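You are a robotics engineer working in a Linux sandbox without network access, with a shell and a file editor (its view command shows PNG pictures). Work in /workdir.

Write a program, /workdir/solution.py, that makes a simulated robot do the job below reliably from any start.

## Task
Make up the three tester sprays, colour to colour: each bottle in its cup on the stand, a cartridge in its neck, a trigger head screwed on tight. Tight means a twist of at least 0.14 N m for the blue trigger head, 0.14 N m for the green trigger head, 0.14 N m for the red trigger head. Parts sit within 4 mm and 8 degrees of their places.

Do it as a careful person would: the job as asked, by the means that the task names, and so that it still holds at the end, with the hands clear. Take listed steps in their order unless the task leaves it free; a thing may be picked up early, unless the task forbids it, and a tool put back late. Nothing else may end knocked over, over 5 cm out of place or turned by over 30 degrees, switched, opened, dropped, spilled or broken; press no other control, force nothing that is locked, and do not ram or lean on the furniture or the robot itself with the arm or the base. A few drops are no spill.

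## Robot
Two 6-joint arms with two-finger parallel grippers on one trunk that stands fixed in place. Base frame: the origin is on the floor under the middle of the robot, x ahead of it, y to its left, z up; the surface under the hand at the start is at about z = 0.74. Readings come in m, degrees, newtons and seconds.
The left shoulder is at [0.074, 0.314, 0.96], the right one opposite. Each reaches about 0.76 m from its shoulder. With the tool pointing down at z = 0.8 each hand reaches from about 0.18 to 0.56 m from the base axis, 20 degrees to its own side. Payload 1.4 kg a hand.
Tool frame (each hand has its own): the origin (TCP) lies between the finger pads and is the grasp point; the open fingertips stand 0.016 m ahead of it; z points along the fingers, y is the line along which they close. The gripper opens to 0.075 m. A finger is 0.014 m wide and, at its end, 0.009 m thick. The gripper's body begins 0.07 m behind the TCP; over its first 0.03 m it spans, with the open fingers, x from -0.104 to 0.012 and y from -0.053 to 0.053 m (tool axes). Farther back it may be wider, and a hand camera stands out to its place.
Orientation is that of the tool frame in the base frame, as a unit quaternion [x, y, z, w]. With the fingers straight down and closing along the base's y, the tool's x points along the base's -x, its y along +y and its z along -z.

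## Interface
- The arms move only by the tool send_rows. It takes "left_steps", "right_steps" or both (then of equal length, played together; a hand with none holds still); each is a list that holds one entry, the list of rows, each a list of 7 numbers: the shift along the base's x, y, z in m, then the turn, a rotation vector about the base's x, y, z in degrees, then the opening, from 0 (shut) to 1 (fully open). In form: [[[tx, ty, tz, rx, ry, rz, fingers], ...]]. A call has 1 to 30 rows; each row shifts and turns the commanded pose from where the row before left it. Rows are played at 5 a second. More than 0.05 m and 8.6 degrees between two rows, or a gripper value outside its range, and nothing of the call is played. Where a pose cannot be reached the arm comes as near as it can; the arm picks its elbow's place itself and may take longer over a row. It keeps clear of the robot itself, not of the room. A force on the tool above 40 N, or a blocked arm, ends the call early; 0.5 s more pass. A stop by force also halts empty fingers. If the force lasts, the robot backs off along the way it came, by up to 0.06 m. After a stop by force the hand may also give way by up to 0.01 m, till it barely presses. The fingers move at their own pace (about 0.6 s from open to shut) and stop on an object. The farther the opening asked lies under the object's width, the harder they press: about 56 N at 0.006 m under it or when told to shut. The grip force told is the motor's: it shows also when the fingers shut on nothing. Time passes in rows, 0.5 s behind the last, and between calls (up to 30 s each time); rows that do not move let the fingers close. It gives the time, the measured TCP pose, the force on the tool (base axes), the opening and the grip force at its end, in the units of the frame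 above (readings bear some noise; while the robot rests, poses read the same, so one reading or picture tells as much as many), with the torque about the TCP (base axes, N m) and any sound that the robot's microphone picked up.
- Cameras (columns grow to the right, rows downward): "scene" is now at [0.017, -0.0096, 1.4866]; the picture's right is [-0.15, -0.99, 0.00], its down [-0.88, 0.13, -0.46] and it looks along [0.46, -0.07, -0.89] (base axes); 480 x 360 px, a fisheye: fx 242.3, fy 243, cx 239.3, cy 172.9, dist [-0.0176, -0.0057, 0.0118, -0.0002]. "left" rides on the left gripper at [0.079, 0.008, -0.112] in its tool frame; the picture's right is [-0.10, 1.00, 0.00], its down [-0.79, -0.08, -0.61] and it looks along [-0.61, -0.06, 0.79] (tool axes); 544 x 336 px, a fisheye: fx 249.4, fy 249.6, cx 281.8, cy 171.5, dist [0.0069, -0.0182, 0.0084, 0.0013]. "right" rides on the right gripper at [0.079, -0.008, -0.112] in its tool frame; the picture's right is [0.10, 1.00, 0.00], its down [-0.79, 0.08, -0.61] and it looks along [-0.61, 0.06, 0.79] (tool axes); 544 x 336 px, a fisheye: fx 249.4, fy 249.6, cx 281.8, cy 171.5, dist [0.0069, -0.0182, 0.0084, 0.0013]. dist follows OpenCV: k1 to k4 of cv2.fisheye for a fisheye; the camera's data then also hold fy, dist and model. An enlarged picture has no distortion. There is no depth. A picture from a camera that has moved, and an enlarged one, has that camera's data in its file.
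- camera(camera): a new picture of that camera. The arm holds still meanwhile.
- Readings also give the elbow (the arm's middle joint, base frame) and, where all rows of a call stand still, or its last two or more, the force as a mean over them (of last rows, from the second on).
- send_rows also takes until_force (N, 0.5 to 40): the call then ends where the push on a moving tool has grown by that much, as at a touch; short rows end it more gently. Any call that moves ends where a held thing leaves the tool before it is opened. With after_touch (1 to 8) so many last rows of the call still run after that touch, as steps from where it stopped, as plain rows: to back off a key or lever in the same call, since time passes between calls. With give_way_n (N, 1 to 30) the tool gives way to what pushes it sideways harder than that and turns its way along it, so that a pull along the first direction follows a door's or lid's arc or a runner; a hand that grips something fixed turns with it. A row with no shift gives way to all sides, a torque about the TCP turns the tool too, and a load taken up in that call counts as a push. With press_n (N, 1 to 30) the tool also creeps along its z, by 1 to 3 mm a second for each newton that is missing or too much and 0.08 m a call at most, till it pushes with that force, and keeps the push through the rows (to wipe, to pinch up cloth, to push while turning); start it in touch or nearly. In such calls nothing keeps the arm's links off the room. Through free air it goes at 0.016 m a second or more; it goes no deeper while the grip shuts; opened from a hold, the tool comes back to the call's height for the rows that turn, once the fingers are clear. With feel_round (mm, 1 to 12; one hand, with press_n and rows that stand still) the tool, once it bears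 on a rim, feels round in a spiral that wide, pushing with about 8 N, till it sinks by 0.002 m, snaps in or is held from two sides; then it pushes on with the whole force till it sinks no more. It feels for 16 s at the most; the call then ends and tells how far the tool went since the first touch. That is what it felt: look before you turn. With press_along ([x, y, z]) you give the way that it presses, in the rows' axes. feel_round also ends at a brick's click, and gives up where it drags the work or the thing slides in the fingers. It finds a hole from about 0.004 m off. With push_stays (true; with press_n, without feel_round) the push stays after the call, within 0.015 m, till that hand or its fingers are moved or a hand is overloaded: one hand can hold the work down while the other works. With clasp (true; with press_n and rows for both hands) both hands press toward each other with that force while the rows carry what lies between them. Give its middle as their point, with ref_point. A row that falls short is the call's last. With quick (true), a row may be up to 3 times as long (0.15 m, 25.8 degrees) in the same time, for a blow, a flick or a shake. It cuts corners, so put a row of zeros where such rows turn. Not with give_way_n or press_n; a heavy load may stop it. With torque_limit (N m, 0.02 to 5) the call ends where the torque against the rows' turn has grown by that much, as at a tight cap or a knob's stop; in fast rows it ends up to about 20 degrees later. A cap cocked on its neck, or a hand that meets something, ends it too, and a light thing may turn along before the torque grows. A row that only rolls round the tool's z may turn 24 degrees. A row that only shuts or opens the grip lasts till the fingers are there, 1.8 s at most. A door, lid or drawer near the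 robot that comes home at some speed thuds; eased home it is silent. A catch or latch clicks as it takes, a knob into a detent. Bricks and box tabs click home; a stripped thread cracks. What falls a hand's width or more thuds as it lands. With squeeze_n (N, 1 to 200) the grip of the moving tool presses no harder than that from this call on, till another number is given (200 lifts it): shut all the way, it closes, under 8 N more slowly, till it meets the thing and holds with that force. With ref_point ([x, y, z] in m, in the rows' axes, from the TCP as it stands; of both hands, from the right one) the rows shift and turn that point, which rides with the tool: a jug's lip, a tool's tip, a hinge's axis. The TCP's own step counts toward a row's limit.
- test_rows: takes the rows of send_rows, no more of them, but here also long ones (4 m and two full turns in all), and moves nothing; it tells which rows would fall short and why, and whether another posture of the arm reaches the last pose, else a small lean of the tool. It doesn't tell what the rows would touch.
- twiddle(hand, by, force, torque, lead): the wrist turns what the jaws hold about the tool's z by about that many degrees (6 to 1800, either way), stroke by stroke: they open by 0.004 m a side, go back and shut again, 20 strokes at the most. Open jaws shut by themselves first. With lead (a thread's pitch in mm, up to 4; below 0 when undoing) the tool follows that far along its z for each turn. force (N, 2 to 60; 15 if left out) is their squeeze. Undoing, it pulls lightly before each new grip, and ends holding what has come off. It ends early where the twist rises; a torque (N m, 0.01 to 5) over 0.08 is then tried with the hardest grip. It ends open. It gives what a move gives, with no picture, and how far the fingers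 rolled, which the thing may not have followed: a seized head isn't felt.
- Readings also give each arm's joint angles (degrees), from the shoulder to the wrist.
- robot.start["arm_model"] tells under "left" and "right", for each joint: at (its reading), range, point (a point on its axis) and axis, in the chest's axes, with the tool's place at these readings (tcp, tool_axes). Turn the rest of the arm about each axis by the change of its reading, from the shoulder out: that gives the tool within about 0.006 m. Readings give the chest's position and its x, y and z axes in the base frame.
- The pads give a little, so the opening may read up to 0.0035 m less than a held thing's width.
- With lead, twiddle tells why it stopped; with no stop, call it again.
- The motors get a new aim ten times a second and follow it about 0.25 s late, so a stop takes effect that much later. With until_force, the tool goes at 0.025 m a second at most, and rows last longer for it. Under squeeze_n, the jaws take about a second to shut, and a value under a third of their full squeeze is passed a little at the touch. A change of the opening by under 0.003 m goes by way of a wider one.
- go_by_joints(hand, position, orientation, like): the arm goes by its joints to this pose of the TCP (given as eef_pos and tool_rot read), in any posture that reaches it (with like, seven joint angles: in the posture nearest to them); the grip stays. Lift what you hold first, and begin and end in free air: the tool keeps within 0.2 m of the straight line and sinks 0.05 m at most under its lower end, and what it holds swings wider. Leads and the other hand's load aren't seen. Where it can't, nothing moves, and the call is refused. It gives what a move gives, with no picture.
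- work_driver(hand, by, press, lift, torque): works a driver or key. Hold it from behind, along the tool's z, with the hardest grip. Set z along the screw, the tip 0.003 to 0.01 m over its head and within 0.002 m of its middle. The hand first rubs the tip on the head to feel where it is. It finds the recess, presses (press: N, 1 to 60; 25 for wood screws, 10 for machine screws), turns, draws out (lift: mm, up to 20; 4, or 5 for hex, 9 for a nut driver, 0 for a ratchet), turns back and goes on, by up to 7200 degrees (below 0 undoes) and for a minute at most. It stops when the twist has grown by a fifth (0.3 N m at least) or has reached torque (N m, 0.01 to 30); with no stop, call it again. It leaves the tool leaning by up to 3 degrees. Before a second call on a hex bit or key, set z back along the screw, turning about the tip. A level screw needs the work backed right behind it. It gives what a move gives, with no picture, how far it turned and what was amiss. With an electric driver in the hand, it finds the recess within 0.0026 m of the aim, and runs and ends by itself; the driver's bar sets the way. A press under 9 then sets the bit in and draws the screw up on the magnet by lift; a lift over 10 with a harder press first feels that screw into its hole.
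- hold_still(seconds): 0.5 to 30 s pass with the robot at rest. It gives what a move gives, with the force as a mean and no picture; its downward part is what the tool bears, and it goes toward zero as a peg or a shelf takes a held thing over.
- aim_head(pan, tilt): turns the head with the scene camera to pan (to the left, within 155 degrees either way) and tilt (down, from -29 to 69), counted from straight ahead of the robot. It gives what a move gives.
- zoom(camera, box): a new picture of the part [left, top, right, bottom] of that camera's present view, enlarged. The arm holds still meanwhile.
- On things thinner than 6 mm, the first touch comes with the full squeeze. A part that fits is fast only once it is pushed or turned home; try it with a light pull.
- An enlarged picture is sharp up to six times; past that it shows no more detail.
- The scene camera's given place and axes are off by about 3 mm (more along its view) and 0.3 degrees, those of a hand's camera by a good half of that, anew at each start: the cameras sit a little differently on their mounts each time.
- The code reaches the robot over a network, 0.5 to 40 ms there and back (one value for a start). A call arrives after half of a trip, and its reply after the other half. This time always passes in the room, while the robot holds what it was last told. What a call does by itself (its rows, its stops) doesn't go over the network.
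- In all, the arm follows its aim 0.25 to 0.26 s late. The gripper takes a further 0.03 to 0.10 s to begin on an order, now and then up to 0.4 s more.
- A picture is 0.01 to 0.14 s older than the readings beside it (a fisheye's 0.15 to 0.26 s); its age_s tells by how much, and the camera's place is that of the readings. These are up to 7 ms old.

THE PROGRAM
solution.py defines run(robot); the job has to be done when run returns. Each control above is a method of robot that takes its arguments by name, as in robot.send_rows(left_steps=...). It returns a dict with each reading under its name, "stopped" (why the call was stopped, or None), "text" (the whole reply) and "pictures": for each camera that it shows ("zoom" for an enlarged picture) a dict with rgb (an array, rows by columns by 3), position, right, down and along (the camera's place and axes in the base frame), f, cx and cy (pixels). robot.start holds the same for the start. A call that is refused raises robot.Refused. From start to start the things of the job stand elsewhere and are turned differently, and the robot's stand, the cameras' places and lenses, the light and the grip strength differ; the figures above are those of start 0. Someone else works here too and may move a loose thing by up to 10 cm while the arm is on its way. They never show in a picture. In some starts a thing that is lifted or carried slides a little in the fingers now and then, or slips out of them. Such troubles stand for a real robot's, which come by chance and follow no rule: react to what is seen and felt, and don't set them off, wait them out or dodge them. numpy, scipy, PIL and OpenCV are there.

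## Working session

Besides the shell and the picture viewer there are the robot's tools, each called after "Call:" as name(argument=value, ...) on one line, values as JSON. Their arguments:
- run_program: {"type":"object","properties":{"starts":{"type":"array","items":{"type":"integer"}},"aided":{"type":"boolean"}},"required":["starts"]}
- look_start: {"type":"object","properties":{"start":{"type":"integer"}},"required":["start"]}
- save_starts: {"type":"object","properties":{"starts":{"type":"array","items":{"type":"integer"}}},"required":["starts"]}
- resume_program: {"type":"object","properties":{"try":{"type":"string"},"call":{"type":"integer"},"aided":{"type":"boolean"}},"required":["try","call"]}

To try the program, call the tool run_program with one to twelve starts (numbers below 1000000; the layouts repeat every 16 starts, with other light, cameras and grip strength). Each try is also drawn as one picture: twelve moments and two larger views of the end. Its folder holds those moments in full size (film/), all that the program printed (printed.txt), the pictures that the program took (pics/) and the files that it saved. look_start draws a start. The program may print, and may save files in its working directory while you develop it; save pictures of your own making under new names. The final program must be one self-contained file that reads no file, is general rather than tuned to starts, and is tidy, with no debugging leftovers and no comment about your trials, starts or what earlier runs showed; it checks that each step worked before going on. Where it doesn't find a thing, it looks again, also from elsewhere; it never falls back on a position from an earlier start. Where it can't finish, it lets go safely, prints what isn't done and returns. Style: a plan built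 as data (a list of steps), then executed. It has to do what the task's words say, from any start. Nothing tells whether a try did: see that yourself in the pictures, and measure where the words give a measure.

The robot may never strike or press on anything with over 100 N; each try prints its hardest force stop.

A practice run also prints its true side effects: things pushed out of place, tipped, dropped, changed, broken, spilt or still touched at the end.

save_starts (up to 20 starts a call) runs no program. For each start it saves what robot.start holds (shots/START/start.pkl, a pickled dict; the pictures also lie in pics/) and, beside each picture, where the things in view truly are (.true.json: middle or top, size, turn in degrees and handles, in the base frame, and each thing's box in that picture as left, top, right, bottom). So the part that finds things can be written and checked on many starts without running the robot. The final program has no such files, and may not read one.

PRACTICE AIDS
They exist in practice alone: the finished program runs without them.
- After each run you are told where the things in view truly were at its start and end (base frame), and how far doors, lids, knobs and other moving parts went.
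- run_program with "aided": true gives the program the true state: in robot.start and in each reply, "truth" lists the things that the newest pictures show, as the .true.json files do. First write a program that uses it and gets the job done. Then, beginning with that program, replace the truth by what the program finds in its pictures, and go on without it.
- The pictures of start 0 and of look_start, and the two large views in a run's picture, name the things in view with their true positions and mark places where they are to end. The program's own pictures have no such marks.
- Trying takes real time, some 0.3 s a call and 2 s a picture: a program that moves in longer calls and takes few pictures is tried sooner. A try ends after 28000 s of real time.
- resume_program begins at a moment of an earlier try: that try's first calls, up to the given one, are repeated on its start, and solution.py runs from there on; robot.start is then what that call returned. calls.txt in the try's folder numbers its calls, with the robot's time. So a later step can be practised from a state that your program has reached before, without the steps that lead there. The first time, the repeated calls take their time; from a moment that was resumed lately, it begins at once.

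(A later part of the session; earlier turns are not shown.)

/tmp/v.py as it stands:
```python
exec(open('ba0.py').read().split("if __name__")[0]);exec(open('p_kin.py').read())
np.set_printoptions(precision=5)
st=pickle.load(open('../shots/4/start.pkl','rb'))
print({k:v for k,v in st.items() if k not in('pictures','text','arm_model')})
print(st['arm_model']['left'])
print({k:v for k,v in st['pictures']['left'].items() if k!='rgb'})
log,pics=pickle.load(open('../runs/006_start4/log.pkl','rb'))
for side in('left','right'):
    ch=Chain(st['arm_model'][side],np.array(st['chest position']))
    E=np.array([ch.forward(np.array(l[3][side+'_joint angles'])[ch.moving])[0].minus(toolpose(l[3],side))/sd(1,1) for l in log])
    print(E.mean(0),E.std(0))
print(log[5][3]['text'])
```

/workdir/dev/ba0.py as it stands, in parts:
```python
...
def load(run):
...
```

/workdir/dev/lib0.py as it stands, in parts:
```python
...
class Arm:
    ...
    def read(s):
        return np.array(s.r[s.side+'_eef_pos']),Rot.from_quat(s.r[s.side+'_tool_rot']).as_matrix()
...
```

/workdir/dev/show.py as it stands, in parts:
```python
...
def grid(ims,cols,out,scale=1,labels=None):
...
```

```bash
cd /workdir/dev; cp /tmp/v.py t0.py; python3 t0.py 2>&1 | tail -40; echo $PYTHONPATH; which python3 python
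```

```text
{'stopped': None, 'clock': 0.0, 'left_eef_pos': [0.2219, 0.4926, 1.0301], 'left_tool_rot': [-0.008, 1.0, 0.008, -0.001], 'left_force': [-0.3, 0.1, 0.3], 'left_ft_torque': [0.01, 0.02, -0.01], 'left_finger_gap': 0.0747, 'left_grasp_force': 0.0, 'left_joint angles': [-42.8, 2.7, 0.0, 90.5, 86.3, 90.7, -41.9], 'left_elbow': [0.0844, 0.3206, 1.2272], 'right_eef_pos': [0.3788, -0.4103, 0.8833], 'right_tool_rot': [-0.01, 1.0, -0.006, 0.004], 'right_force': [0.2, -0.4, 0.7], 'right_ft_torque': [-0.02, 0.01, -0.03], 'right_finger_gap': 0.075, 'right_grasp_force': 0.0, 'right_joint angles': [-16.5, 25.8, 0.0, 94.9, 58.7, 90.6, -17.6], 'right_elbow': [0.1903, -0.336, 1.1992], 'chest position': [0.0001, 0.0002, 0.9599], 'chest axes': [[1.0, 0.0, 0.0], [0.0, 1.0, 0.0], [0.0, 0.0, 1.0]], 'head pan, tilt': [-2.2, 65.2]}
{'at': [-42.77, 2.66, 0.0, 90.47, 86.31, 90.7, -41.88], 'range': [[-148.0, 173.0], [-88.0, 118.0], [0.0, 0.0], [2.0, 175.0], [-88.0, 88.0], [2.0, 178.0], [-118.0, 118.0]], 'point': [[0.06, 0.3, -0.0409], [0.0747, 0.3136, 0.0], [0.0747, 0.3136, 0.0], [0.0837, 0.3219, 0.2637], [0.2657, 0.4902, 0.3102], [0.2952, 0.5176, 0.2366], [0.2662, 0.4913, 0.201]], 'axis': [[0.0, 0.0, -1.0], [-0.679, 0.7341, 0.0], [0.0, 0.0, 0.0], [-0.679, 0.7341, 0.0], [-0.679, 0.7341, 0.0], [0.7341, 0.679, 0.0098], [0.0012, -0.0157, 0.9999]], 'slides': [False, False, False, False, False, False, False], 'tcp': [0.222, 0.4927, 0.07], 'tool_axes': [[-0.9999, -0.0156, 0.0009], [-0.0156, 0.9998, 0.0157], [-0.0012, 0.0157, -0.9999]]}
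{'position': array([0.1429, 0.4978, 1.1425]), 'right': array([0.0838, 0.9963, 0.0163]), 'down': array([ 0.7897, -0.0764,  0.6088]), 'along': array([ 0.6078, -0.0381, -0.7932]), 'f': 249.4, 'cx': 281.8, 'cy': 171.5, 'fy': 249.6, 'dist': array([ 0.0069, -0.0182,  0.0084,  0.0013]), 'model': 'fisheye', 'age_s': 0.211}
[ 0.03935  0.28066 -0.11047  0.00485 -0.00601  0.0065 ] [0.2131  0.22778 0.30806 0.05064 0.06875 0.05456]
[ 0.13447  0.19922 -0.12221 -0.00492 -0.00222  0.0066 ] [0.19405 0.24024 0.29853 0.05549 0.06829 0.06749]
clock: 13.9
left_eef_pos: [0.3834, 0.2924, 1.0081]
left_tool_rot: [0.003, 0.96, 0.001, 0.28]
left_force: [4.2, 0.7, 2.9]
left_mean force: [4.29, 0.38, 2.3]
left_ft_torque: [-0.11, 0.02, 0.0]
left_finger_gap: 0.0747
left_grasp_force: 0.1
left_joint angles: [1.6, -8.8, 0.0, 109.5, 46.8, 90.9, 1.0]
left_elbow: [0.0381, 0.301, 1.2203]
right_eef_pos: [0.3915, -0.3055, 1.027]
right_tool_rot: [0.006, 0.962, -0.009, 0.273]
right_force: [0.3, 0.5, -3.3]
right_mean force: [0.2, 0.68, -2.93]
right_ft_torque: [-0.03, 0.11, 0.05]
right_finger_gap: 0.075
right_grasp_force: 0.1
right_joint angles: [-0.5, -6.0, 0.0, 102.6, 51.7, 90.9, 0.0]
right_elbow: [0.0499, -0.2999, 1.2212]
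left joints allow a turn about the tool's z of: [120.0, -120.0]
right joints allow a turn about the tool's z of: [120.0, -120.0]
chest position: [0.0001, 0.0002, 0.9599]
chest axes: [[1.0, 0.0, 0.0], [0.0, 1.0, 0.0], [0.0, 0.0, 1.0]]
head pan, tilt: [-2.2, 65.2]
/bin/python3
/bin/python
```

```bash
cd /workdir/dev; cat > t0.py <<'E'
exec(open('ba0.py').read().split("if __name__")[0]);exec(open('p_kin.py').read())
ims=[]
log,pics=pickle.load(open('../runs/006_start4/log.pkl','rb'))
for p in pics:
    print(p[3]['left_eef_pos'],p[3]['right_eef_pos'],p[3]['left_finger_gap'],p[3]['right_finger_gap'])
grid([cv2.resize(p[k]['rgb'][::-1,::-1],None,fx=s,fy=s) for k,s in((0,1),(1,1),(2,1)) for p in pics],3,'/tmp/b.png')
E
python3 t0.py
```

```text
[0.42, 0.0794, 0.9538] [0.4385, -0.0706, 0.9715] 0.0747 0.075
[0.4202, 0.0795, 0.9533] [0.4377, -0.0707, 0.9713] 0.0 0.0
[0.4204, 0.0792, 0.9535] [0.4388, -0.1186, 0.9236] 0.0747 0.075
```

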